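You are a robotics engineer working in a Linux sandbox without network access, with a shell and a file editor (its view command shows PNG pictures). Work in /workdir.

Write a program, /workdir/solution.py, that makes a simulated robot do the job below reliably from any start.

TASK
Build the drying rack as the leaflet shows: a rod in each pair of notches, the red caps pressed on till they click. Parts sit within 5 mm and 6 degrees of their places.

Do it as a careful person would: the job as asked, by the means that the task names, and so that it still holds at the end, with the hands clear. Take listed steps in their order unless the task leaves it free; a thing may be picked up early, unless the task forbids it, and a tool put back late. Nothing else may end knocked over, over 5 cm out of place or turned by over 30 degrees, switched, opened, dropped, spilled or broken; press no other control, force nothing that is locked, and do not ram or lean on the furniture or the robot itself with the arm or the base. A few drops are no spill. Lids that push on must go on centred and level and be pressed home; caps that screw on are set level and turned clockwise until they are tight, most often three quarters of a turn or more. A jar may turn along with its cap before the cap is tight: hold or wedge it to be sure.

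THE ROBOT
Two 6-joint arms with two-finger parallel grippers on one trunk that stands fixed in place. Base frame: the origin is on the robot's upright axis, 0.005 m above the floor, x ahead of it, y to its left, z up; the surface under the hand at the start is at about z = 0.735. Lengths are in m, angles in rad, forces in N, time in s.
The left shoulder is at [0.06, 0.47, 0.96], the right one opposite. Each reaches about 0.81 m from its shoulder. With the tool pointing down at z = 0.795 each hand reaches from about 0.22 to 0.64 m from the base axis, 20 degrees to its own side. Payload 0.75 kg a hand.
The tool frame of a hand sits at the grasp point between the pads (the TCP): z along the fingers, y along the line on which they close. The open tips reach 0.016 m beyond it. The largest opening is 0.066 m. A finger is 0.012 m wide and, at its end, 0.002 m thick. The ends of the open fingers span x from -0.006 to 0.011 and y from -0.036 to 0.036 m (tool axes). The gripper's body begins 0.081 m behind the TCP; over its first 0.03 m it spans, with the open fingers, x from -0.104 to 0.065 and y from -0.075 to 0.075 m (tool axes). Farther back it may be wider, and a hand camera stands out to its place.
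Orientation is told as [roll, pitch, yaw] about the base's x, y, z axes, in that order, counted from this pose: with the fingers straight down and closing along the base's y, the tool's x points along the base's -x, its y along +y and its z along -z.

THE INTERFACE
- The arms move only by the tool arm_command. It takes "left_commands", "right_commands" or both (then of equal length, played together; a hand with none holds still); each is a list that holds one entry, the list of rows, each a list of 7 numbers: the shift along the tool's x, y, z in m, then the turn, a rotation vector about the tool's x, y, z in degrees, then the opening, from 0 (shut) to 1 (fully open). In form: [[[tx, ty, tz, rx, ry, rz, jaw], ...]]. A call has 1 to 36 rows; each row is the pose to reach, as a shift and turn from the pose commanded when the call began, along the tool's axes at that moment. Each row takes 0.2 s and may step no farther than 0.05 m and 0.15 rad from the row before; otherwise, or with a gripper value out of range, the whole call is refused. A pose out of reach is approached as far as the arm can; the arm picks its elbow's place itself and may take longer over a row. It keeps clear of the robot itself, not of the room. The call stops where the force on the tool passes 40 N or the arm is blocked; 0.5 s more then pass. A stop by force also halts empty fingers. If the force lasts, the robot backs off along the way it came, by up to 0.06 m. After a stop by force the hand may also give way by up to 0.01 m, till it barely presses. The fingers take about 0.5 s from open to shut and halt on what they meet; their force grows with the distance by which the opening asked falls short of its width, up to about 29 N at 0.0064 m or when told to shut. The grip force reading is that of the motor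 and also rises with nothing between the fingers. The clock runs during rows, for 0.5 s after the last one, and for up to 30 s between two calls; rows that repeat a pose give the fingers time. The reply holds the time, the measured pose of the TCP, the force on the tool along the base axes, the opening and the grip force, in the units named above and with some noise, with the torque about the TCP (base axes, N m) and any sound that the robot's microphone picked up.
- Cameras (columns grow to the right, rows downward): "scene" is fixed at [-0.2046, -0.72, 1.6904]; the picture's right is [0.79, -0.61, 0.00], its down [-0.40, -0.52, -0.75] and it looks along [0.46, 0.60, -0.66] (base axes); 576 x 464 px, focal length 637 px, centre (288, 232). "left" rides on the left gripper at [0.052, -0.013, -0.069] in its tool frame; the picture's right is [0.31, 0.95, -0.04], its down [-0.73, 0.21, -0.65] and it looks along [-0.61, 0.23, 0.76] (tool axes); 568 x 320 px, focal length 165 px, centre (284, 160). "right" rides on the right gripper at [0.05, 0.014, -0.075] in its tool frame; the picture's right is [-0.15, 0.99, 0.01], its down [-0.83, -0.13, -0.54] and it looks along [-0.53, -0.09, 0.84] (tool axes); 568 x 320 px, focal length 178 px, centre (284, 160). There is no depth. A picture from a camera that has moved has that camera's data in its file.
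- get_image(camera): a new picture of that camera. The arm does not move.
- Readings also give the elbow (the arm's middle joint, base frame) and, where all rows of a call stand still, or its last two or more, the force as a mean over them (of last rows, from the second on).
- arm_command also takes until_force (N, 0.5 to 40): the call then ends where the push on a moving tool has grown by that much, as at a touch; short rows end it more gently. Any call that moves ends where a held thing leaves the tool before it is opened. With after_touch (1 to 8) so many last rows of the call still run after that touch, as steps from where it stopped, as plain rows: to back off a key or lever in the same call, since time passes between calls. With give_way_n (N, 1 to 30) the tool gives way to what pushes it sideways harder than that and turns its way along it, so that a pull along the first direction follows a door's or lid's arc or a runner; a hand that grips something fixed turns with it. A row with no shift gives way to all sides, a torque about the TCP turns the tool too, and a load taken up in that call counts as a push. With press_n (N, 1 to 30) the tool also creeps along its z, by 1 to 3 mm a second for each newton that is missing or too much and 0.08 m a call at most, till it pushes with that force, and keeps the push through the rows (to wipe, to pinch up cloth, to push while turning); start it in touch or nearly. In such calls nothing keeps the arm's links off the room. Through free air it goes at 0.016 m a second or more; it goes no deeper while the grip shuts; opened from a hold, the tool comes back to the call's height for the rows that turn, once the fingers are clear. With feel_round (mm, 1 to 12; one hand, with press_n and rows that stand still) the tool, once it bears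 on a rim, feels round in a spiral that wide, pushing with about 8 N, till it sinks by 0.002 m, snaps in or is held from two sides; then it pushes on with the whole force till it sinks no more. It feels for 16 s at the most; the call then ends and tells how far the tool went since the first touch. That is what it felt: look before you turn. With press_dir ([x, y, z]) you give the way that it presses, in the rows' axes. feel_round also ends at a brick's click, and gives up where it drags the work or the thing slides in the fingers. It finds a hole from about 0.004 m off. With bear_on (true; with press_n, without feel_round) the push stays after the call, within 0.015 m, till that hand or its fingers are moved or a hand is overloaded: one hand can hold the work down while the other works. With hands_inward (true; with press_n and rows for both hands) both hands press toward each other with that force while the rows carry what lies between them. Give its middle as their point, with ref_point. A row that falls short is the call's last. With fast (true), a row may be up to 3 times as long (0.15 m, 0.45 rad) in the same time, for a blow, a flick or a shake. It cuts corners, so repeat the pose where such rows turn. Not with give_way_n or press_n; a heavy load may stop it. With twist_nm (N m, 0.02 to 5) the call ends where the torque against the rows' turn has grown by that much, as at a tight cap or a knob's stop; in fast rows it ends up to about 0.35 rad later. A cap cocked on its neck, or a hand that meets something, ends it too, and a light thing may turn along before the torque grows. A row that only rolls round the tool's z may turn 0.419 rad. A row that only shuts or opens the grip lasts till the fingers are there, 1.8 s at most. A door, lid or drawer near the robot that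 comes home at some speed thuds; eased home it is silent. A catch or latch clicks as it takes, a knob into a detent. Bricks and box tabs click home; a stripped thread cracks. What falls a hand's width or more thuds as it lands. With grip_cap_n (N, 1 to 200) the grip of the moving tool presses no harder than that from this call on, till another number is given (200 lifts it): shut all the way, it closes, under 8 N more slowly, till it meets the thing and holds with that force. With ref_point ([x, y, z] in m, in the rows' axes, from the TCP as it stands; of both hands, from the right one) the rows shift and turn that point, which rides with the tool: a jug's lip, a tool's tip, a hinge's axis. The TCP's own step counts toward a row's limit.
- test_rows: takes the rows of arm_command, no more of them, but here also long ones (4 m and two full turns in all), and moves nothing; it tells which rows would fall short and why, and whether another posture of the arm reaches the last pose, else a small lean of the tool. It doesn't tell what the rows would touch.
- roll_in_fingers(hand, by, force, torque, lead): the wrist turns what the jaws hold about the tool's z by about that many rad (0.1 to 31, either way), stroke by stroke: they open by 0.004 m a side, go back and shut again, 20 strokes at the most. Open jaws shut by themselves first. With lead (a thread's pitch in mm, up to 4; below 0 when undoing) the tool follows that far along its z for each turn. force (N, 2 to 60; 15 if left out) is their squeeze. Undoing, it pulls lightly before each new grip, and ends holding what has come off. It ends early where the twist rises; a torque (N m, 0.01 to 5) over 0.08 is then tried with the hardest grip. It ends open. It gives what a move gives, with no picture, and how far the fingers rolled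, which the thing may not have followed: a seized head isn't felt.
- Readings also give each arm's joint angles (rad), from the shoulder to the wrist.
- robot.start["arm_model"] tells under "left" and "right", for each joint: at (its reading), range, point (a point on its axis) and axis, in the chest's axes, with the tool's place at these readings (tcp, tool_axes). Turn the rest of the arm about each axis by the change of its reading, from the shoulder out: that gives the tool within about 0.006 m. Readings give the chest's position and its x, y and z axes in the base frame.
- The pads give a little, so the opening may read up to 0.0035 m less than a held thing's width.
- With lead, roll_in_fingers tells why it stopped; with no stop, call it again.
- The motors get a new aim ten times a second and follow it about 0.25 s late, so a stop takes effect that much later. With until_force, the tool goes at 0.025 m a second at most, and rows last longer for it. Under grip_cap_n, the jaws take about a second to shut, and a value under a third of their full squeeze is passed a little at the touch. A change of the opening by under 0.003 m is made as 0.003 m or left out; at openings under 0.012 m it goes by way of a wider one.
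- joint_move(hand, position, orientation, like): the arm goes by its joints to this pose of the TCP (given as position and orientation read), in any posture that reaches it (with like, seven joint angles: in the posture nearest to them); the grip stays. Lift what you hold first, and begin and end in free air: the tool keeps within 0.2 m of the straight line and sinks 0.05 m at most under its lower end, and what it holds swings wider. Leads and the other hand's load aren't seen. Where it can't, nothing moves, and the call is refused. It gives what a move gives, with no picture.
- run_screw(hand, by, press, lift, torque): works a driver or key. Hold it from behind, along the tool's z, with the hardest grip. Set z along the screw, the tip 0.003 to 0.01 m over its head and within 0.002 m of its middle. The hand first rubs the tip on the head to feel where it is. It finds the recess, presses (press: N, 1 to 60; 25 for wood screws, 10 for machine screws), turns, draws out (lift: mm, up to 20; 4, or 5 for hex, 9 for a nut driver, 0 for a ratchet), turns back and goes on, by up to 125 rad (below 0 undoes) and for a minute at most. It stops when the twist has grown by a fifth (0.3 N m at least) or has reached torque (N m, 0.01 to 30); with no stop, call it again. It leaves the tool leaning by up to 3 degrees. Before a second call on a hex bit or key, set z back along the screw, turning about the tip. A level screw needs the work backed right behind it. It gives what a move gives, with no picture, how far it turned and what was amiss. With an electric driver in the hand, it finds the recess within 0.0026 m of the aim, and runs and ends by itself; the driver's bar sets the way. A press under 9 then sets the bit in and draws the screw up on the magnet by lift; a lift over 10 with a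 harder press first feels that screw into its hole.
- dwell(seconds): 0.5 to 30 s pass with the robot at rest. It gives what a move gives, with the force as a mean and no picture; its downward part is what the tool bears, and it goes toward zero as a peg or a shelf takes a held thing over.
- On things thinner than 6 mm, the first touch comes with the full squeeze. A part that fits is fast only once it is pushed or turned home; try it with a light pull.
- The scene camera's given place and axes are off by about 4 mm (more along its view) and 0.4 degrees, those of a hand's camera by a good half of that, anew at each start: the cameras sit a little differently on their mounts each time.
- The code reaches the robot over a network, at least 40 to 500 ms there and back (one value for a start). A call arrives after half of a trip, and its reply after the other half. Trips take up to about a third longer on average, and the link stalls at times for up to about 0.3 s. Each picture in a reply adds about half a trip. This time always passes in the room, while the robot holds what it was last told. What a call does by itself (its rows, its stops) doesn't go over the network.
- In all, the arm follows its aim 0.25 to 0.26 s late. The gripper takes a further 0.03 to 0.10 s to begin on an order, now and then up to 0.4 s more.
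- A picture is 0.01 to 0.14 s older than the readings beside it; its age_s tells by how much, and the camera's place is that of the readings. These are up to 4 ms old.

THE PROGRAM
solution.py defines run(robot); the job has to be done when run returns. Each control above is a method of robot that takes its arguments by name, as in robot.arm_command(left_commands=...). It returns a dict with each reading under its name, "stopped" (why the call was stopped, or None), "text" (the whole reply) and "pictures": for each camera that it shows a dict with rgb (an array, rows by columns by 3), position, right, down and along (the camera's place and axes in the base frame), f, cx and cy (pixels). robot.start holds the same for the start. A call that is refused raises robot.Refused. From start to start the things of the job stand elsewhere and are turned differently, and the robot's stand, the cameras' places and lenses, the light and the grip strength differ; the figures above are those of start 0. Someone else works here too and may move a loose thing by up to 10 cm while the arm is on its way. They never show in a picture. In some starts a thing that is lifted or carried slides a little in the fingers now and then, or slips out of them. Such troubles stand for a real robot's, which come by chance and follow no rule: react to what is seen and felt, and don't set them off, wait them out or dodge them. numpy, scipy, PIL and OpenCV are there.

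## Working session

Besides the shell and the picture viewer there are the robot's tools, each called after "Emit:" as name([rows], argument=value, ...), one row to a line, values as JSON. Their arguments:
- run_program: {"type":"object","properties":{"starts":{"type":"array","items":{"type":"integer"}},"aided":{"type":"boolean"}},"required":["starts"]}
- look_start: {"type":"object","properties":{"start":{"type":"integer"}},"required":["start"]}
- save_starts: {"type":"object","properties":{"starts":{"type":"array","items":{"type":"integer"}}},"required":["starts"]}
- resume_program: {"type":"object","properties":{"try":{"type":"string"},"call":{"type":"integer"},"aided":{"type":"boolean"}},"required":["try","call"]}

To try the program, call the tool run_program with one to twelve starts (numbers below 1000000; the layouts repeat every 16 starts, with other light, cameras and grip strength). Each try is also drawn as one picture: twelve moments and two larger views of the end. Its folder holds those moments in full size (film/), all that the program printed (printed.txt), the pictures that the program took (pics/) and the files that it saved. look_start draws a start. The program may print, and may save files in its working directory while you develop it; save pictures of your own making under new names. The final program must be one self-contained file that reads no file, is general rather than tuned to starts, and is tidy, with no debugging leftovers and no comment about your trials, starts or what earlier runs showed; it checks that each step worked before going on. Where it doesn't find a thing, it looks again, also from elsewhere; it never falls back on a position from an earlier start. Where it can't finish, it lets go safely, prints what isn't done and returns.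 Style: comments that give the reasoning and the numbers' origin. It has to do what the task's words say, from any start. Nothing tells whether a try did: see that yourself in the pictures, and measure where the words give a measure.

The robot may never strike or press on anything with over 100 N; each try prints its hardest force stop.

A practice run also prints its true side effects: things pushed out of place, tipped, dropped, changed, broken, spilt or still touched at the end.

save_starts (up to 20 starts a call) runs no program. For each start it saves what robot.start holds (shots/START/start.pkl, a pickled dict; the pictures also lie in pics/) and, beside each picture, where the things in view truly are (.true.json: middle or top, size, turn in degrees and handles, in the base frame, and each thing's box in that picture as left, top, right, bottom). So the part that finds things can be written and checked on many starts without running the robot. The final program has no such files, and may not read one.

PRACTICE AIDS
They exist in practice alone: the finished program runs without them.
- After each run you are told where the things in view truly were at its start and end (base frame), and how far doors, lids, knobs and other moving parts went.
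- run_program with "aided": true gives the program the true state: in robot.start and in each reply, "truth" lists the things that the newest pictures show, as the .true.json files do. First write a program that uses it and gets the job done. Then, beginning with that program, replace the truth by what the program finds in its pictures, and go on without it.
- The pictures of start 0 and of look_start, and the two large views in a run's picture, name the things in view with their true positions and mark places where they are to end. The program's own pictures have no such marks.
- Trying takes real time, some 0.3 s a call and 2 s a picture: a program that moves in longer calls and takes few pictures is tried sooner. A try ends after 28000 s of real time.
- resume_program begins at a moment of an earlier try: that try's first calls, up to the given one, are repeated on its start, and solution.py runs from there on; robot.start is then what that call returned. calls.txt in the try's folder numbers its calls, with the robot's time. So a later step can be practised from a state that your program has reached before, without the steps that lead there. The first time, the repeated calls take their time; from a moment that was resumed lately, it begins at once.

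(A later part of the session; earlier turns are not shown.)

```bash
cd /workdir && wc -l src/*.py dev/*.py *.py && cat src/a_math.py src/b_arm.py
```

```text
    86 src/a_math.py
   131 src/b_arm.py
   151 src/c_parts.py
   184 src/d_belief.py
   244 src/e_vision.py
   201 src/f_motion.py
   130 src/g_looking.py
    20 dev/jit.py
    60 dev/log.py
    24 dev/survey.py
     9 build.py
    17 col.py
    16 exp1.py
    53 exp2.py
    44 exp3.py
    32 exp4.py
    30 exp5.py
    51 explib.py
    30 fake.py
    27 fit1.py
    71 fit2.py
    14 fit3.py
    16 fit4.py
    19 fit5.py
   115 geo.py
    21 grip.py
  1127 lib.py
    12 mont.py
    40 off.py
    13 ov.py
    10 show.py
  1211 solution.py
    28 st.py
    12 t_cal.py
    11 t_find.py
    10 t_servo.py
    23 t_top.py
     8 tr.py
     8 zoom.py
  4309 total
import itertools
from collections import namedtuple

import cv2
import numpy as np
from scipy.spatial import ConvexHull, cKDTree
from scipy.spatial.transform import Rotation

MM, DEG = 1e-3, np.pi / 180
EX, EY, EZ = np.eye(3)
HANDS = ("left", "right")
OTHER = {"left": "right", "right": "left"}


# ---------------------------------------------------------------- geometry

def norm(v):
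    return np.sqrt(np.sum(np.square(v), axis=-1))


def unit(v):
    return np.asarray(v) / np.maximum(norm(v), 1e-12)[..., None]


def wrap(angle, period=2 * np.pi):
    return (angle + period / 2) % period - period / 2


def rot(vector):
    return cv2.Rodrigues(np.array(vector, float))[0]


def rotvec(R):
    return Rotation.from_matrix(R).as_rotvec()


def pose(p=(0, 0, 0), R=np.eye(3)):
    """A 4 by 4 pose, or an array of them."""
    T = np.zeros(np.broadcast_shapes(np.shape(p)[:-1], np.shape(R)[:-2]) + (4, 4))
    T[..., :3, :3], T[..., :3, 3], T[..., 3, 3] = R, p, 1
    return T


def inv(T):
    return np.linalg.inv(T)


def apply(T, points):
    """Rows of points, taken from the frame of each pose to the outer frame."""
    return np.asarray(points) @ T[..., :3, :3].swapaxes(-1, -2) + T[..., None, :3, 3]


def nudge(v):
    """The pose of a small motion: three shifts, then a rotation vector."""
    return pose(v[:3], rot(v[3:]))


def shifted(T, by):
    return pose(T[..., :3, 3] + by, T[..., :3, :3])


def gap(A, B):
    """Shift and turn, in the outer frame's axes, that take pose A to pose B."""
    return np.r_[B[:3, 3] - A[:3, 3], rotvec(B[:3, :3] @ A[:3, :3].T)]


def advanced(T, v):
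    """The inverse of gap: advanced(A, gap(A, B)) is B."""
    return pose(T[:3, 3] + v[:3], rot(v[3:]) @ T[:3, :3])


def heading(v):
    return np.arctan2(v[1], v[0])


def swing(a, b):
    """The smallest rotation that takes direction a to direction b."""
    axis = np.cross(a, b)
    return rot(unit(axis) * np.arctan2(norm(axis), np.dot(a, b)))


def axes_along(z, x):
    """Rotations whose third axis is z and whose first is as near to x as can be."""
    z = unit(z)
    y = unit(np.cross(z, x))
    return np.stack(np.broadcast_arrays(np.cross(y, z), y, z), -1)


# ---------------------------------------------------------------- the arms' build

# Link lengths as in robot.start["arm_model"]. The joints are counted right-handed about z, y, y, z, y, z.
SHOULDER = {"left": np.array([0.06, 0.47, 0.96]), "right": np.array([0.06, -0.47, 0.96])}
UPPER_ARM, FOREARM, WRIST = np.array([0.06, 0, 0.3]), 0.3, 0.2
# The model's ranges less a little. The elbow stays bent by 0.25 rad and the wrist by 0.12 rad, always
# to the same side, so that the robot's own choice of posture is the one that is reckoned with here.
JOINT_LOW = np.array([-2.0, -1.7, 0.45, -3.03, 0.12, -3.03])
JOINT_HIGH = np.array([2.0, 1.215, 2.95, 3.03, 2.18, 3.03])
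# Kept free when planning, for the corrections that the pictures ask for later.
JOINT_SPARE = np.array([0.05, 0.04, 0.12, 0.15, 0.13, 0.15])


def turns(axis, angles):
    """Rotation matrices about one axis, for an array of angles."""
    K = np.cross(np.eye(3), axis)
    angles = np.asarray(angles)[..., None, None]
    return np.eye(3) + np.sin(angles) * K + (1 - np.cos(angles)) * (K @ K)


def forward(hand, q):
    """Poses of the upper arm, the forearm and the tool."""
    q = np.moveaxis(q, -1, 0)
    upper = turns(EZ, q[0]) @ turns(EY, q[1])
    fore = upper @ turns(EY, q[2]) @ turns(EZ, q[3])
    tool = fore @ turns(EY, q[4]) @ turns(EZ, q[5])
    elbow = SHOULDER[hand] + upper @ UPPER_ARM
    tcp = elbow + FOREARM * fore[..., 2] + WRIST * tool[..., 2]
    return pose(SHOULDER[hand], upper), pose(elbow, fore), pose(tcp, tool)


def inverse(hand, T):
    """Joint angles for tool poses. A pose that is too far away gives a straight elbow."""
    w = T[..., :3, 3] - WRIST * T[..., :3, 2] - SHOULDER[hand]
    a, crook = norm(UPPER_ARM), np.arctan2(UPPER_ARM[0], UPPER_ARM[2])
    bend = np.arccos(np.clip((norm(w) ** 2 - a * a - FOREARM ** 2) / (2 * a * FOREARM), -1, 1))
    pan = np.arctan2(w[..., 1], w[..., 0])
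    lift = (np.arctan2(norm(w[..., :2]), w[..., 2]) - crook
            - np.arctan2(FOREARM * np.sin(bend), a + FOREARM * np.cos(bend)))
    M = turns(EY, -lift - bend - crook) @ turns(EZ, -pan) @ T[..., :3, :3]
    return np.stack([pan, lift, bend + crook, np.arctan2(M[..., 1, 2], M[..., 0, 2]),
                     np.arccos(np.clip(M[..., 2, 2], -1, 1)), np.arctan2(M[..., 2, 1], -M[..., 2, 0])], -1)


def in_range(q, spare=1.0):
    return np.all((q > JOINT_LOW + spare * JOINT_SPARE) & (q < JOINT_HIGH - spare * JOINT_SPARE), -1)


def strain(q):
    """Grows from 0 to about 1 for each joint that nears the end of its range."""
    room = np.minimum(q - JOINT_LOW, JOINT_HIGH - q) / JOINT_SPARE
    return np.exp((1 - room.clip(1)) / 1.5).sum(-1)


def jacobian(hand, q):
    """Shift and turn of the tool for a turn of each joint, 6 by 6."""
    upper, fore, tool = (T[:3].T for T in forward(hand, q))
    axes = np.array([EZ, upper[1], upper[1], fore[2], fore[1], tool[2]])
    points = np.array([upper[3], upper[3], fore[3], fore[3], tool[3] - WRIST * tool[2], tool[3]])
    return np.c_[np.cross(axes, tool[3] - points), axes].T


def solid(corners):
    """A convex body as 18 planes (outward normal, offset), repeated where it has fewer."""
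    return np.resize(np.unique(ConvexHull(corners).equations.round(6) + 0.0, axis=0), (18, 4))


def box(low, high):
    return solid(list(itertools.product(*zip(low, high))))


def placed(solids, T, scale=1.0, grow=0.0):
    normals = solids[..., :3] @ T[:3, :3].T
    return np.concatenate([normals, (scale * solids[..., 3] - normals @ T[:3, 3] - grow)[..., None]], -1)


def outside(solids, points):
    """How far, at the least, each point is from the nearest of the solids."""
    return (np.tensordot(points, solids[..., :3], (-1, -1)) + solids[..., 3]).max(-1).min(-1)


def hidden(solids, eye, points):
    """Which of the points lie behind or in one of the solids, seen from the eye."""
    a = solids @ np.r_[eye, 1]
    b = (points @ solids[..., :3].reshape(-1, 3).T).reshape(len(points), *a.shape) + solids[..., 3]
    i, j = np.nonzero(~((a > 0) & (b > 0)).any(-1))
    a, b = a[j], b[i, j]
    t = a / np.where(a == b, 1, a - b)
    through = np.where(a > 0, t, 0).max(-1) < np.where(b > 0, t, 1).min(-1)
    return np.bincount(i[through], minlength=len(points)) > 0


class Limb:
    """A convex piece of an arm, given by sections (z, x from, x to, y from, y to) in mm of its link's frame."""

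    def __init__(self, link, sections, finger=0):
        self.link, self.finger = link, finger
        sections = np.array(sections) * MM
        skin = []
        for a, b in zip(sections, sections[1:]):
            for z, x0, x1, y0, y1 in np.linspace(a, b, int(abs(a[0] - b[0]) / 0.03) + 2):
                xs, ys = (np.linspace(u, v, int(abs(u - v) / 0.04) + 2) for u, v in ((x0, x1), (y0, y1)))
                skin += [(x, y * (finger or 1), z) for x in xs for y in ys if x in (x0, x1) or y in (y0, y1)]
        self.skin = np.unique(skin, axis=0)
        self.solid = solid(self.skin)
        self.middle = self.skin.mean(0)
        self.radius = norm(self.skin - self.middle).max()

    def frame(self, links, opening):
        return links[self.link] @ pose(EY * self.finger * opening / 2) if self.finger else links[self.link]


def limbs(camera):
    """An arm's pieces: the sizes that the task tells, the rest measured in pictures. The camera comes last."""
    finger = [(16, -5, 8, 0, 2.5), (0, -11, 13, 0, 8), (-25, -19, 20, 0, 17), (-55, -28, 28, 0, 24),
              (-78, -28, 28, 0, 24)]
    x, y, z = camera / MM
    return [Limb(0, [(40, -30, 45, -45, 45), (325, -30, 85, -45, 45)]),
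            Limb(1, [(-25, -50, 50, -50, 50), (110, -45, 45, -45, 45)]),
            Limb(1, [(110, -25, 25, -25, 25), (220, -28, 28, -48, 48), (322, -25, 25, -48, 48)]),
            Limb(2, finger, 1), Limb(2, finger, -1),
            Limb(2, [(-76, -28, 22, -75, 75), (-112, -28, 22, -75, 75)]),
            Limb(2, [(-112, -36, 30, -38, 38), (-160, -36, 36, -48, 48), (-220, -30, 30, -48, 48)]),
            Limb(2, [(-90, -100, -28, -24, 24), (-115, -113, -28, -24, 24), (-140, -108, -28, -24, 24)]),
            Limb(2, [(z + 12, 30, x + 15, y - 15, y + 15), (z - 22, 20, x + 15, y - 15, y + 15)])]


# The plate that the arms stand on, which may overhang the table, and the mast between them.
TRUNK = np.array([box((-0.3, -0.63, 0.8), (0.19, 0.63, 0.835)), box((-0.15, -0.05, 0.8), (0.05, 0.05, 1.4))])
```

```bash
cd /workdir && cat src/c_parts.py src/d_belief.py
```

```text
# ---------------------------------------------------------------- the kit

# Sizes in mm of the kit at scale 1, measured by fitting these models to close pictures from many sides.
# All parts share one scale, which is estimated anew in each run.
SOCKET_X, SOCKET_Y, SOCKET_TOP, SOCKET_FLOOR, MAT_TOP = 125, 82, 45, 16, 17
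COLLAR, SHOULDER_HEIGHT, POST_LENGTH = 90, 170, 196
BAR, TOOTH, NOTCHES = 14, 22, (-54, -18, 18, 54)
# Hue in degrees and how far it may stray under a colour cast, least and most saturation, least brightness.
PAINTS = {"wood": (33, 22, 0.14, 2, 0.22), "yellow": (50, 16, 0.28, 2, 0.22), "teal": (176, 35, 0.2, 2, 0.15),
          "red": (2, 16, 0.38, 2, 0.2), "mint": (150, 75, 0.04, 0.4, 0.3), "white": (0, 200, -1, 0.27, 0.42)}


class Shape:
    """A part's edges (to fit pictures), solids (to hide what is behind) and balls (to keep clear of)."""

    def __init__(self, paint, length, width, lying, is_round=False):
        self.paint, self.length, self.width, self.is_round = paint, length * MM, width * MM, is_round
        self.lying = lying  # its pose, long side along x, about the middle of what is seen from above
        self.edges, self.solids, self.balls = np.zeros((0, 7)), np.zeros((0, 18, 4)), np.zeros((0, 4))
        self.paints, self.telling = np.zeros(0, int), np.zeros(0)

    def mark(self, paint=None, telling=1):
        """Notes the paint beside the edges drawn last, and how much they do to tell the part from others."""
        count = len(self.edges) - len(self.paints)
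        self.paints = np.r_[self.paints, [list(PAINTS).index(paint or self.paint)] * count]
        self.telling = np.r_[self.telling, [telling] * count]
        return self

    def line(self, a, b, flank=0):
        """Edge samples some 2.5 mm apart: place, step along the edge, and the radius if it is a tube's flank."""
        a, b = np.array(a, float), np.array(b, float)
        n = int(np.clip(norm(b - a) / 2.5, 2, 60))
        rows = [[*(a + t * (b - a)), *((b - a) / n), flank] for t in (np.arange(n) + 0.5) / n]
        self.edges = np.r_[self.edges, np.array(rows) * MM]

    def ring(self, z, r, x=0, y=0):
        n = int(8 + 2 * r)
        step = 2 * np.pi * r / n
        rows = [[x + r * c, y + r * s, z, -s * step, c * step, 0, 0] for c, s in circle(n)]
        self.edges = np.r_[self.edges, np.array(rows) * MM]

    def tube(self, z0, z1, r, x=0, y=0):
        for side in (-1, 1):
            self.line((x, y, z0), (x, y, z1), side * r)
        self.fill(solid([(MM * (x + r * c), MM * (y + r * s), MM * z) for c, s in circle(12) for z in (z0, z1)]))

    def fill(self, body):
        self.solids = np.r_[self.solids, body[None]]

    def chain(self, a, b, r):
        n = int(norm(np.subtract(a, b)) / 9 + 1.9)
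        self.balls = np.r_[self.balls, np.linspace((*a, r), (*b, r), n) * MM]

    def outline(self, eye):
        """The edge samples as seen from the eye, and for the flanks the direction outward."""
        points, r = self.edges[:, :3].copy(), self.edges[:, 6:]
        toward = (eye - points) * (1, 1, 0)
        sine = np.minimum(abs(r) / norm(toward)[:, None], 1)
        outward = sine * unit(toward) + np.sign(r) * np.sqrt(1 - sine ** 2) * np.cross(EZ, unit(toward))
        return points + abs(r) * outward, outward


def circle(n):
    angles = np.arange(n) * 2 * np.pi / n
    return np.c_[np.cos(angles), np.sin(angles)]


def base_shape():
    s = Shape("mint", 176, 210, pose(-MAT_TOP * MM * EZ, rot(90 * DEG * EZ)))
    s.fill(box((-0.145, -0.1, 0), (0.145, 0.1, 0.016)))
    for i in (-1, 1):
        s.line((-105, 88 * i, MAT_TOP), (105, 88 * i, MAT_TOP))
        s.line((105 * i, -88, MAT_TOP), (105 * i, 88, MAT_TOP))
    s.mark()
    for i in (-1, 1):
        for z in (0.5, 15.5):
            s.line((-139, 100 * i, z), (139, 100 * i, z))
            s.line((145 * i, -94, z), (145 * i, 94, z))
        for y in (-SOCKET_Y, SOCKET_Y):
            x = i * SOCKET_X
            s.tube(16, SOCKET_TOP, 13, x, y)
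            s.ring(SOCKET_TOP, 13, x, y)
            s.ring(SOCKET_TOP, 6.7, x, y)
            s.chain((x, y, 28), (x, y, 36), 14)
    return s.mark("white")


def rail_shape(paint, hole):
    s = Shape(paint, 188, 22, pose(-16 * MM * EZ))
    flanks = [(-66.9, -65.4)] + [(x + i * 6.8, x + i * 8.3) for x in NOTCHES for i in (-1, 1)] + [(66.9, 65.4)]
    profile = [(-94, 0), (-94, BAR)]
    for (foot0, top0), (foot1, top1) in zip(flanks[::2], flanks[1::2]):
        profile += [(foot0, BAR), (top0, TOOTH), (top1, TOOTH), (foot1, BAR)]
        s.fill(box((top0 * MM, -0.011, 0), (top1 * MM, 0.011, TOOTH * MM)))
    profile += [(94, BAR), (94, 0), (-94, 0)]
    s.fill(box((-0.094, -0.011, 0), (0.094, 0.011, BAR * MM)))
    for (x0, z0), (x1, z1) in zip(profile, profile[1:]):
        s.line((x1, -11, z1), (x1, 11, z1))
        for y in (-11, 11):
            s.line((x0, y, z0), (x1, y, z1))
    for i in (-1, 1):
        s.ring(BAR, hole, i * SOCKET_Y)
        s.chain((-88, 4.5 * i, 7), (88, 4.5 * i, 7), 7)
        s.chain((-62, 7 * i, 18), (62, 7 * i, 18), 4.5)
    return s.mark()


def post_shape():
    s = Shape("wood", 190, 14, pose(-95 * MM * EX, rot(90 * DEG * EY)), True)
    s.tube(0, COLLAR - 4, 7)
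    s.tube(COLLAR, SHOULDER_HEIGHT, 7)
    s.mark()  # long flanks are found in any wood grain, too: the ends and the collar are what tells
    s.tube(COLLAR - 4, COLLAR, 11)
    s.tube(SHOULDER_HEIGHT, POST_LENGTH - 3, 4.5)
    s.fill(box((-0.002, -0.002, 0), (0.002, 0.002, POST_LENGTH * MM)))
    for z, r in ((0.2, 6.6), (COLLAR - 4, 11), (COLLAR, 11), (SHOULDER_HEIGHT, 6.8), (POST_LENGTH, 2.6)):
        s.ring(z, r)
    s.chain((0, 0, 5), (0, 0, 165), 7.5)
    s.chain((0, 0, 87), (0, 0, 87), 11)
    s.chain((0, 0, 176), (0, 0, 192), 5)
    return s.mark(telling=3)


def rod_shape():
    s = Shape("wood", 296, 12, pose(R=rot(90 * DEG * EY)), True)
    s.tube(-144, 144, 6)
    s.mark()
    s.chain((0, 0, -135), (0, 0, 135), 6.5)
    for i in (-1, 1):
        s.tube(144 * i, 150 * i, 8.7)
        for z, r in ((144, 6), (144, 8.7), (150, 8)):
            s.ring(z * i, r)
        s.chain((0, 0, 145 * i), (0, 0, 145 * i), 9)
    return s.mark("white", 5)


def cap_shape():
    s = Shape("red", 20, 22, pose(-13 * MM * EZ), True)
    s.tube(0, 15.5, 11)
    s.fill(solid([(MM * r * c, MM * r * d, MM * z) for c, d in circle(12) for z, r in ((15, 11), (20, 7))]))
    for z, r in ((0, 11), (15.5, 11), (20, 7)):
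        s.ring(z, r)
    s.chain((0, 0, 9), (0, 0, 9), 12)
    return s.mark()


SHAPES = {"base": base_shape(), "post": post_shape(), "rod": rod_shape(), "cap": cap_shape(),
          "teal rail": rail_shape("teal", 7.3), "yellow rail": rail_shape("yellow", 4.8)}
KIT = {"base": 1, "teal rail": 2, "yellow rail": 2, "cap": 4, "rod": 8, "post": 4}


# ---------------------------------------------------------------- what is known, and how well

def spread(shift_mm, turn_deg):
    """Six standard deviations from one or three of each sort."""
    return np.r_[np.ones(3) * shift_mm * MM, np.ones(3) * turn_deg * DEG]


def both(R):
    """Turns a shift and a rotation vector alike."""
    return np.kron(np.eye(2), R)


def carried(J, lever):
    """How a point moves that rides, at the end of the lever, on a frame that moves by J."""
    return np.r_[J[:3] + np.cross(J[3:].T, lever).T, J[3:]]


class Thing:
    """A part of the kit. Its pose is told in its parent's frame: the table's, a hand's or the base's."""

    def __init__(self, kind):
        self.kind, self.parent, self.local = kind, None, None

    @property
    def shape(self):
        return SHAPES[self.kind]


class Belief:
    """One Kalman filter over the parts' poses and the errors of the arms and cameras.

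    The readings are off by degrees, the fits have some 0.4 mm of play. But nearly all of the error
    stays the same through a run (joint zeros, sag, mounts), so every picture helps to take it out.
    """

    PLAY = spread(0.45, 0.1)  # what is left after that, and changes with the posture

    def __init__(self):
        self.things = [Thing(kind) for kind, count in KIT.items() for _ in range(count)]
        self.base = self.things[0]
        # The spreads are those that the task tells for sizes, stand, cameras and readings.
        prior = {"scale": [0.04], "table": [0.008], "scene": spread((4, 4, 8), 0.4)}
        for hand in HANDS:
            prior[hand, "zero"] = np.array([0.6, 0.6, 0.8, 1.8, 1.8, 1.8]) * DEG
            prior[hand, "sag"] = np.array([0, 1, 1.5, 3, 3, 0]) * DEG  # per metre of lever
            prior[hand, "stand"] = np.full(3, 2 * MM)
            prior[hand, "mount"] = spread(2.5, 0.3)
            prior[hand, "play"] = self.PLAY
        prior.update({thing: np.zeros(6) for thing in self.things})
        ends = np.cumsum([len(v) for v in prior.values()])
        self.slot = {name: slice(end - len(v), end) for (name, v), end in zip(prior.items(), ends)}
        self.prior = np.concatenate(list(prior.values()))
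        self.x, self.P = np.zeros(ends[-1]), np.diag(self.prior ** 2)
        self.reading = {}  # each arm's joint angles
        self.opening = {}  # of each hand
        self.mount = {}    # each camera's given pose: on its tool, or in the room
        self.limbs = {}
        self.leaflet = np.zeros((0, 18, 4))

    def __getitem__(self, name):
        return self.x[self.slot[name]]

    @property
    def scale(self):
        return np.exp(self["scale"][0])

    @property
    def table(self):
        return 0.738 + self["table"][0]

    def sag(self, hand, q):
        """True less read joint angles, near this posture."""
        return self[hand, "zero"] + self[hand, "sag"] * jacobian(hand, q)[2]

    def posture(self, hand):
        return self.reading[hand] + self.sag(hand, self.reading[hand])

    def reading_for(self, hand, T):
        """What the joints will read when the tool truly is at T."""
        q = inverse(hand, shifted(T @ inv(nudge(self[hand, "play"])), -self[hand, "stand"]))
        return q - self.sag(hand, q - self[hand, "zero"])

    def read(self, hand, q):
        """Takes in new joint angles. The farther the arm went, the less is known of its play."""
        keep = np.exp(-norm(q - self.reading.get(hand, q)) / 0.4)
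        s = self.slot[hand, "play"]
        self.x[s] *= keep
        self.P[s] *= keep
        self.P[:, s] *= keep
        self.P[s, s] += np.diag((1 - keep ** 2) * self.PLAY ** 2)
        self.reading[hand] = q

    def frame(self, what):
        """The pose of the table, a tool or a thing, and how it shifts and turns with the state."""
        J = np.zeros((6, len(self.x)))
        if what == "table":
            J[2, self.slot["table"]] = 1
            return pose(self.table * EZ), J
        if what in HANDS:
            q = self.posture(what)
            joints = jacobian(what, q)
            J[:, self.slot[what, "zero"]], J[:, self.slot[what, "sag"]] = joints, joints * joints[2]
            J[:3, self.slot[what, "stand"]] = np.eye(3)
            return self.child(shifted(forward(what, q)[2], self[what, "stand"]), J, (what, "play"))
        return self.child(*self.frame(what.parent), what, what.local)

    def child(self, T, J, name, local=np.eye(4)):
        C = T @ local @ nudge(self[name])
        J = carried(J, C[:3, 3] - T[:3, 3])
        J[:, self.slot[name]] = both(C[:3, :3])
        return C, J

    def camera(self, name):
        if name == "scene":
            return self.child(self.mount[name], np.zeros((6, len(self.x))), name)
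        return self.child(*self.frame(name), (name, "mount"), self.mount[name])

    def where(self, what):
        return self.frame(what)[0]

    def relative(self, camera, thing):
        """A thing's pose before a camera, and how that (in its own axes) and its size go with the state."""
        (C, Jc), (T, J) = self.camera(camera), self.frame(thing)
        G = both(T[:3, :3].T) @ (J - carried(Jc, T[:3, 3] - C[:3, 3]))
        return inv(C) @ T, np.r_[G, np.eye(1, len(self.x), self.slot["scale"].start)]

    def learn(self, G, S, information, pull):
        """The Kalman update, from the normal equations of a fit whose unknowns had the covariance S."""
        PG = self.P @ G.T
        gain = PG @ inv(np.eye(len(G)) + information @ S)
        self.x = self.x + gain @ pull
        self.P = self.P - gain @ information @ PG.T
        self.P = (self.P + self.P.T) / 2
        for thing in self.known():
            thing.local = thing.local @ nudge(self[thing])
            self.x[self.slot[thing]] = 0

    def put(self, thing, parent, T, sigma, axes=np.eye(3)):
        """Starts afresh with a thing: it is at T, give or take sigma along these axes, and goes with the parent."""
        s = self.slot[thing]
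        self.P[s] = self.P[:, s] = 0
        thing.parent, thing.local = parent, inv(self.where(parent)) @ T
        self.doubt(thing, sigma, axes)

    def doubt(self, thing, sigma, axes=np.eye(3)):
        """The thing may have moved by about sigma. A round part's spin can't be seen and is left alone."""
        A = both(self.where(thing)[:3, :3].T @ axes) * sigma
        A[5] *= not thing.shape.is_round
        self.P[self.slot[thing], self.slot[thing]] += A @ A.T

    def known(self):
        return [thing for thing in self.things if thing.parent is not None]

    def on(self, parent):
        return [thing for thing in self.things if thing.parent == parent]

    def balls(self, thing, T=None):
        balls = thing.shape.balls * self.scale
        return np.c_[apply(self.where(thing) if T is None else T, balls[:, :3]), balls[:, 3]]

    def middle(self, thing):
        return self.balls(thing)[:, :3].mean(0)

    def arm_solids(self, hand, grow, q=None, camera=True):
        links = forward(hand, self.posture(hand) if q is None else q)
        links = [shifted(T, self[hand, "stand"]) for T in links]
        return [placed(limb.solid[None], limb.frame(links, self.opening[hand]), 1, grow * (1 if limb.finger else 3))
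                for limb in self.limbs[hand][:None if camera else -1]]

    def arm_balls(self, hand, q=None, opening=None):
        links = forward(hand, self.posture(hand) if q is None else q)
        return np.concatenate([np.c_[apply(limb.frame(links, opening or self.opening[hand]), limb.skin)
                                     + self[hand, "stand"], np.full(len(limb.skin), 0.002 if limb.finger else 0.01)]
                               for limb in self.limbs[hand]])

    def screens(self, camera, but=(), q=None):
        """All that can hide something from a camera. The arms are grown a little, to keep off their outlines."""
        solids = [placed(thing.shape.solids, self.where(thing), self.scale, -0.3 * MM)
                  for thing in self.known() if thing not in but]
        for hand in HANDS:
            solids += self.arm_solids(hand, MM, q, False) if hand == camera else self.arm_solids(hand, 2 * MM)
        return np.concatenate([*solids, TRUNK])
```

```bash
cd /workdir && cat src/e_vision.py
```

```text
# ---------------------------------------------------------------- seeing

OPPONENTS = np.float32([[0.33, 1, 0.5], [0.33, -1, 0.5], [0.33, 0, -1]])  # brightness and two colour differences
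DICE = np.random.default_rng(0)

Fit = namedtuple("Fit", "support length pose update")


def soft(x):
    return np.clip(0.5 + x, 0, 1)


def agreement(slopes, angle):
    """1 where the colour changes only along the angle, 0.25 where it has no direction, 0 where only across."""
    cosine = (slopes[..., 1] * np.cos(2 * angle) + slopes[..., 2] * np.sin(2 * angle)) / (slopes[..., 0] + 1e-3)
    return np.square((1 + cosine) / 2)


class View:
    """One picture, with the maps that are drawn from it."""

    def __init__(self, camera, picture):
        self.camera, self.rgb, self.f = camera, np.array(picture["rgb"]), picture["f"]
        self.centre = np.array([picture["cx"], picture["cy"]]) - 0.5
        self.size = np.array(self.rgb.shape[1::-1])
        u, _, v = np.linalg.svd(np.c_[picture["right"], picture["down"], picture["along"]])
        self.given = pose(picture["position"], u @ v)
        smooth = cv2.GaussianBlur(self.rgb.astype(np.float32), (0, 0), 0.6)
        self.colour = smooth @ OPPONENTS
        h, s, v = cv2.split(cv2.cvtColor(smooth / 255, cv2.COLOR_RGB2HSV))
        self.paint = {name: soft((stray - abs(wrap(h - hue, 360))) / 8) * soft(2 * (s - pale) / abs(pale))
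                      * soft((rich - s) * 10) * soft((v - dark) * 10)
                      for name, (hue, stray, pale, rich, dark) in PAINTS.items()}
        self.near_paint = np.array([cv2.dilate(like, np.ones((5, 5))) for like in self.paint.values()])
        gx, gy = cv2.Sobel(self.colour, -1, 1, 0) / 8, cv2.Sobel(self.colour, -1, 0, 1) / 8
        xx, xy, yy = (np.einsum("ijk,ijk->ij", a, b) for a, b in ((gx, gx), (gx, gy), (gy, gy)))
        self.slopes = np.dstack([xx + yy, xx - yy, 2 * xy])  # squared, and as a vector at twice their angle
        self.grain = 3 + 1.5 * np.percentile(xx + yy, 40)    # squared slope that noise and texture make
        self.maps = {}

    def project(self, points):
        return points[..., :2] / np.maximum(points[..., 2:], 1e-6) * self.f + self.centre

    def pixels(self, uv):
        return np.moveaxis(np.rint(uv).clip(0, self.size - 1).astype(int), -1, 0)

    def shows(self, points, border=3):
        uv = self.project(points)
        return np.all((uv > border) & (uv < self.size - 1 - border), -1) & (points[..., 2] > 0.02)

    def ridges(self, blur):
        """Edge strength in eight directions, blurred, less that of the surroundings so that clutter doesn't draw."""
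        if blur not in self.maps:
            power = self.slopes[..., 0]
            strength = np.sqrt(power) / (np.sqrt(power) + 8)
            layers = [strength * agreement(self.slopes, np.float32(i * np.pi / 8)) ** 2 for i in range(8)]
            self.maps[blur] = blur * np.array([cv2.GaussianBlur(a, (0, 0), blur) - cv2.blur(a, (8 * blur + 5,) * 2)
                                               for a in layers])
        return self.maps[blur]

    def edges_near(self, uv, normal, reach, paints):
        """For each place, how far along its normal the likeliest edge lies, and how much that one counts."""
        steps = np.arange(-reach - 1, reach + 1.01, 0.5)
        grid = (uv[:, None] + steps[:, None] * normal[:, None]).astype(np.float32)
        along = np.float32(normal[:, None, ::-1] * (1, -1))
        profile = sum(cv2.remap(self.colour, grid + i * along, None, cv2.INTER_CUBIC, borderMode=cv2.BORDER_REPLICATE)
                      for i in (-1, 0, 1)) / 3
        slope = norm(profile[:, 2:] - profile[:, :-2])
        a, b, c = slope[:, :-2], slope[:, 1:-1], slope[:, 2:]
        peak = (b >= a) & (b > c)
        offset = steps[2:-2] + peak * 0.25 * (a - c) / np.minimum(a - 2 * b + c, -1e-6)
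        x, y = self.pixels(grid[:, 2:-2])
        lined_up = agreement(cv2.remap(self.slopes, grid[:, 2:-2], None, cv2.INTER_LINEAR), heading(normal.T)[:, None])
        worth = peak * self.near_paint[paints[:, None], y, x] * soft(2 * lined_up - 1) * b ** 2 / (b ** 2 + self.grain)
        best = np.arange(len(uv)), (worth * b ** 0.35 * np.exp(-2 * (offset / reach) ** 2)).argmax(1)
        return offset[best], worth[best]


class Fitter:
    """Lays a thing's edges onto one picture, starting from where it is believed to be.

    The unknowns are its pose (6) and size, a shift of the picture (2) and a swelling of round flanks.
    The last three, and a little of the others, stand for what shading and blur do to all edges alike.
    """

    SLACK = np.r_[spread(0.12, 0.04), 0.002, 0.15, 0.15, 0.5]

    def __init__(self, belief, view, thing):
        self.belief, self.view, self.thing = belief, view, thing
        self.T, G = belief.relative(view.camera, thing)
        self.G = np.pad(G, ((0, 3), (0, 0)))
        self.S = self.G @ belief.P @ self.G.T + np.diag(self.SLACK ** 2)
        self.u = np.zeros(10)

    def model(self):
        T, size = self.T @ nudge(self.u[:6]), self.belief.scale * np.exp(self.u[6])
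        return T, size, inv(T)[:3, 3] / size

    def choose_visible(self):
        belief, shape = self.belief, self.thing.shape
        T, size, eye = self.model()
        points = shape.outline(eye)[0]
        seen = np.flatnonzero(self.view.shows(apply(T, points * size)))
        seen = seen[~hidden(placed(shape.solids, pose(), 1, -0.2 * MM), eye, points[seen])]
        # What stands in front has moved by its share of the correction found so far.
        kept, belief.x = belief.x, belief.x + belief.P @ self.G.T @ np.linalg.solve(self.S, self.u)
        screens = placed(belief.screens(self.view.camera, [self.thing]), inv(belief.camera(self.view.camera)[0]))
        belief.x = kept
        self.seen = seen[~hidden(screens, np.zeros(3), apply(T, points[seen] * size))]
        self.paints, self.telling = shape.paints[self.seen], shape.telling[self.seen]
        return len(self.seen) >= 8

    def samples(self):
        """Pixels, normals and lengths of the visible edge samples, and how the pixels go with the unknowns."""
        T, size, eye = self.model()
        points, outward = (a[self.seen] for a in self.thing.shape.outline(eye))
        points, steps = points * size, self.thing.shape.edges[self.seen, 3:6] * size
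        ahead = apply(T, points)
        depth = ahead[:, 2, None, None]
        D = self.view.f / depth * (T[:2, :3] - ahead[:, :2, None] / depth * T[2, :3])
        step, swell = (D @ steps[..., None])[..., 0], unit((D @ outward[..., None])[..., 0])
        J = np.concatenate([D, np.cross(points[:, None], D), D @ points[..., None],
                            np.tile(np.eye(2), (len(D), 1, 1)), swell[..., None]], -1)
        uv = self.view.project(ahead) + J[..., 7:] @ self.u[7:]
        return uv, unit(step[:, ::-1] * (-1, 1)), norm(step), J

    def search(self):
        """Breeds guesses against ever sharper edge maps, where the doubt is more than a pixel."""
        uv, normal, length, J = self.samples()
        weight = length.clip(0, 4) * self.telling
        pick = DICE.choice(len(uv), 200, p=weight / weight.sum())
        root = np.linalg.cholesky(self.S)
        uv, J, layer = uv[pick], J[pick] @ root, np.rint(heading(normal[pick].T) * 8 / np.pi).astype(int) % 8
        doubt = np.sqrt(np.square(J).sum((1, 2)).mean())
        if doubt < 1.3:
            return
        guesses = DICE.normal(size=(2500, 10)) * DICE.uniform(0.3, 1.6, (2500, 1))
        for blur in [b for b in (4, 4, 2, 2, 1, 1) if b < 0.5 * doubt or b == 1]:
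            x, y = self.view.pixels(uv + np.tensordot(guesses, J, (1, 2)))
            paint = 0.3 + 0.7 * self.view.near_paint[self.paints[pick], y, x]
            score = (self.view.ridges(blur)[layer, y, x] * paint).mean(1) - 0.002 * norm(guesses) ** 2
            best = guesses[np.argsort(-score)[:40]]
            a, b, c = best[DICE.integers(40, size=(3, 1000))]
            guesses = a + 0.6 * DICE.random((1000, 1)) * (b - c) + DICE.normal(size=a.shape) * 0.5 * blur / doubt
        self.u = root @ best[0]

    def run(self):
        """The fit, or None if the thing isn't in sight. Support is the share of its edges that are there."""
        if not self.choose_visible():
            return None
        self.search()
        if self.u.any() and not self.choose_visible():
            return None
        for reach in (4, 4, 3, 3, 2, 2, 2):
            uv, normal, length, J = self.samples()
            J = np.einsum("ni,nij->nj", normal, J)
            offset, worth = self.view.edges_near(uv, normal, reach, self.paints)
            weight = (length / 3).clip(0, 1) * worth / (1 + (4 * offset / reach) ** 2) ** 1.5
            weight *= 1 / 0.45 ** 2 / (1 + weight.sum() / 100)  # 0.45 px each, and neighbours err together
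            information, pull = J.T @ (weight[:, None] * J), J.T @ (weight * (offset + J @ self.u))
            self.u = self.S @ np.linalg.solve(np.eye(10) + information @ self.S, pull)
        support = np.average(worth * np.exp(-(offset / 1.0) ** 4), weights=length.clip(0, 5) * self.telling)
        surprise = self.u @ np.linalg.solve(self.S, self.u)
        return Fit(support - 0.003 * max(0, surprise - 12), length.sum(),
                   self.belief.where(self.thing) @ nudge(self.u[:6]), (self.G, self.S, information, pull))


def bars(belief, view, kind, count):
    """Poses in which a lying part of this kind might be seen: bars of its paint and size that stand out sideways."""
    shape = SHAPES[kind]
    C = belief.camera(view.camera)[0]
    length, width = shape.length * belief.scale, shape.width * belief.scale
    across = min(width / 4, 0.008)
    along = max(length / 32, across)
    flank, n = round((width / 2 + max(0.004, 0.06 * width)) / across), round(length / along) // 2 * 2 + 1
    # The scene camera is searched over all that the arms reach, a hand's camera in the 0.35 m before it.
    middle, radius = ((0.5, 0), 0.72) if view.camera == "scene" else (C[:2, 3] + 0.1 * C[:2, 2], 0.35)
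    middle = np.r_[middle, belief.table + 0.02]
    lens = np.array([[view.f, 0, view.centre[0]], [0, view.f, view.centre[1]], [0, 0, 1]])
    picture = np.dstack([view.colour, view.paint[shape.paint]]).astype(np.float32)
    size = int(2 * radius / along), int(2 * radius / across)
    peaks = []
    for yaw in np.arange(0, np.pi, np.pi / 3 if kind == "cap" else min(0.6 * width / length, 0.1)):
        R = rot(yaw * EZ)
        grid = pose(middle, R) @ np.array([[along, 0, -radius], [0, across, -radius], [0, 0, 0], [0, 0, 1]])
        H = lens @ (inv(C) @ grid)[:3]
        top = cv2.warpPerspective(picture, H, size, flags=cv2.INTER_LINEAR | cv2.WARP_INVERSE_MAP)
        before = H[2, 0] * np.arange(size[0]) + H[2, 1] * np.arange(size[1])[:, None] + H[2, 2] > 0.03
        sides = [(top - np.roll(top, i * flank, 0))[..., :3] for i in (-1, 1)]
        contrast = np.sqrt(np.einsum("ijk,ijk->ij", *sides).clip(0))
        bar = before * cv2.blur(top[..., 3], (1, flank // 2 * 2 + 1)) * contrast / (contrast + 12)
        beyond = cv2.blur(bar, (5, 1))
        score = cv2.blur(bar, (n, 1)) - 0.3 * (np.roll(beyond, n // 2 + 3, 1) + np.roll(beyond, -(n // 2) - 3, 1))
        for j, i in zip(*np.nonzero((score > 0.15) & (score == cv2.dilate(score, np.ones((2 * flank - 1, n)))))):
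            peaks.append((score[j, i], (grid @ (i, j, 1))[:3], R))
    kept = []
    for _, p, R in sorted(peaks, key=lambda peak: -peak[0])[:1000]:
        within_reach = p[0] > 0.19 and min(norm((p - s)[:2]) for s in SHOULDER.values()) < 0.82
        twin = any(np.all(abs((p - T[:3, 3]) @ T[:3, :2]) < (length * 0.6, width * 0.8))
                   and (kind != "base" or abs(R[:, 0] @ T[:3, 0]) > 0.97) for T in kept)
        if within_reach and not twin and len(kept) < count:
            kept.append(pose(p, R))
    ways = (0, np.pi) if kind == "post" else (0,)
    return [T @ pose(R=rot(way * EZ)) @ sized(shape.lying, belief.scale) for T in kept for way in ways]


def sized(T, scale):
    return pose(T[..., :3, 3] * scale, T[..., :3, :3])


def apart(balls, others):
    """The gap between two sets of balls; below zero where they overlap."""
    return (norm(balls[:, None, :3] - others[:, :3]) - balls[:, 3:] - others[:, 3]).min(initial=1.0)


def find(belief, view, kind, least):
    """Searches one picture for the parts of a kind whose place isn't known, and takes them into the belief."""
    missing = [thing for thing in belief.on(None) if thing.kind == kind]

    def trial(T):
        thing = missing[0]
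        core = belief.balls(thing, T) * (1, 1, 1, 0.2)
        if any(apart(core, belief.balls(other)) < 0 for other in belief.known()):
            return None
        axes = T[:3, :3] @ thing.shape.lying[:3, :3].T
        sigma = spread((12, 12, 0), (0, 0, 5)) if kind == "base" else spread((7, 4, 4), (1, 1, 2))
        belief.put(thing, "table", T, sigma, axes)
        if kind == "base":
            thing.local[2, 3] = 0
        fit = Fitter(belief, view, thing).run()
        thing.parent = None
        return fit if fit and fit.support > least and fit.length > 25 else None

    found = []
    tried = [(trial(T), T) for T in bars(belief, view, kind, 2 * KIT[kind] + 6)] if missing else []
    for _, T in sorted((t for t in tried if t[0]), key=lambda t: -t[0].support):
        fit = trial(T) if missing else None
        if fit:
            found.append(missing.pop(0))
            found[-1].parent = "table"
            belief.learn(*fit.update)
    return found
```

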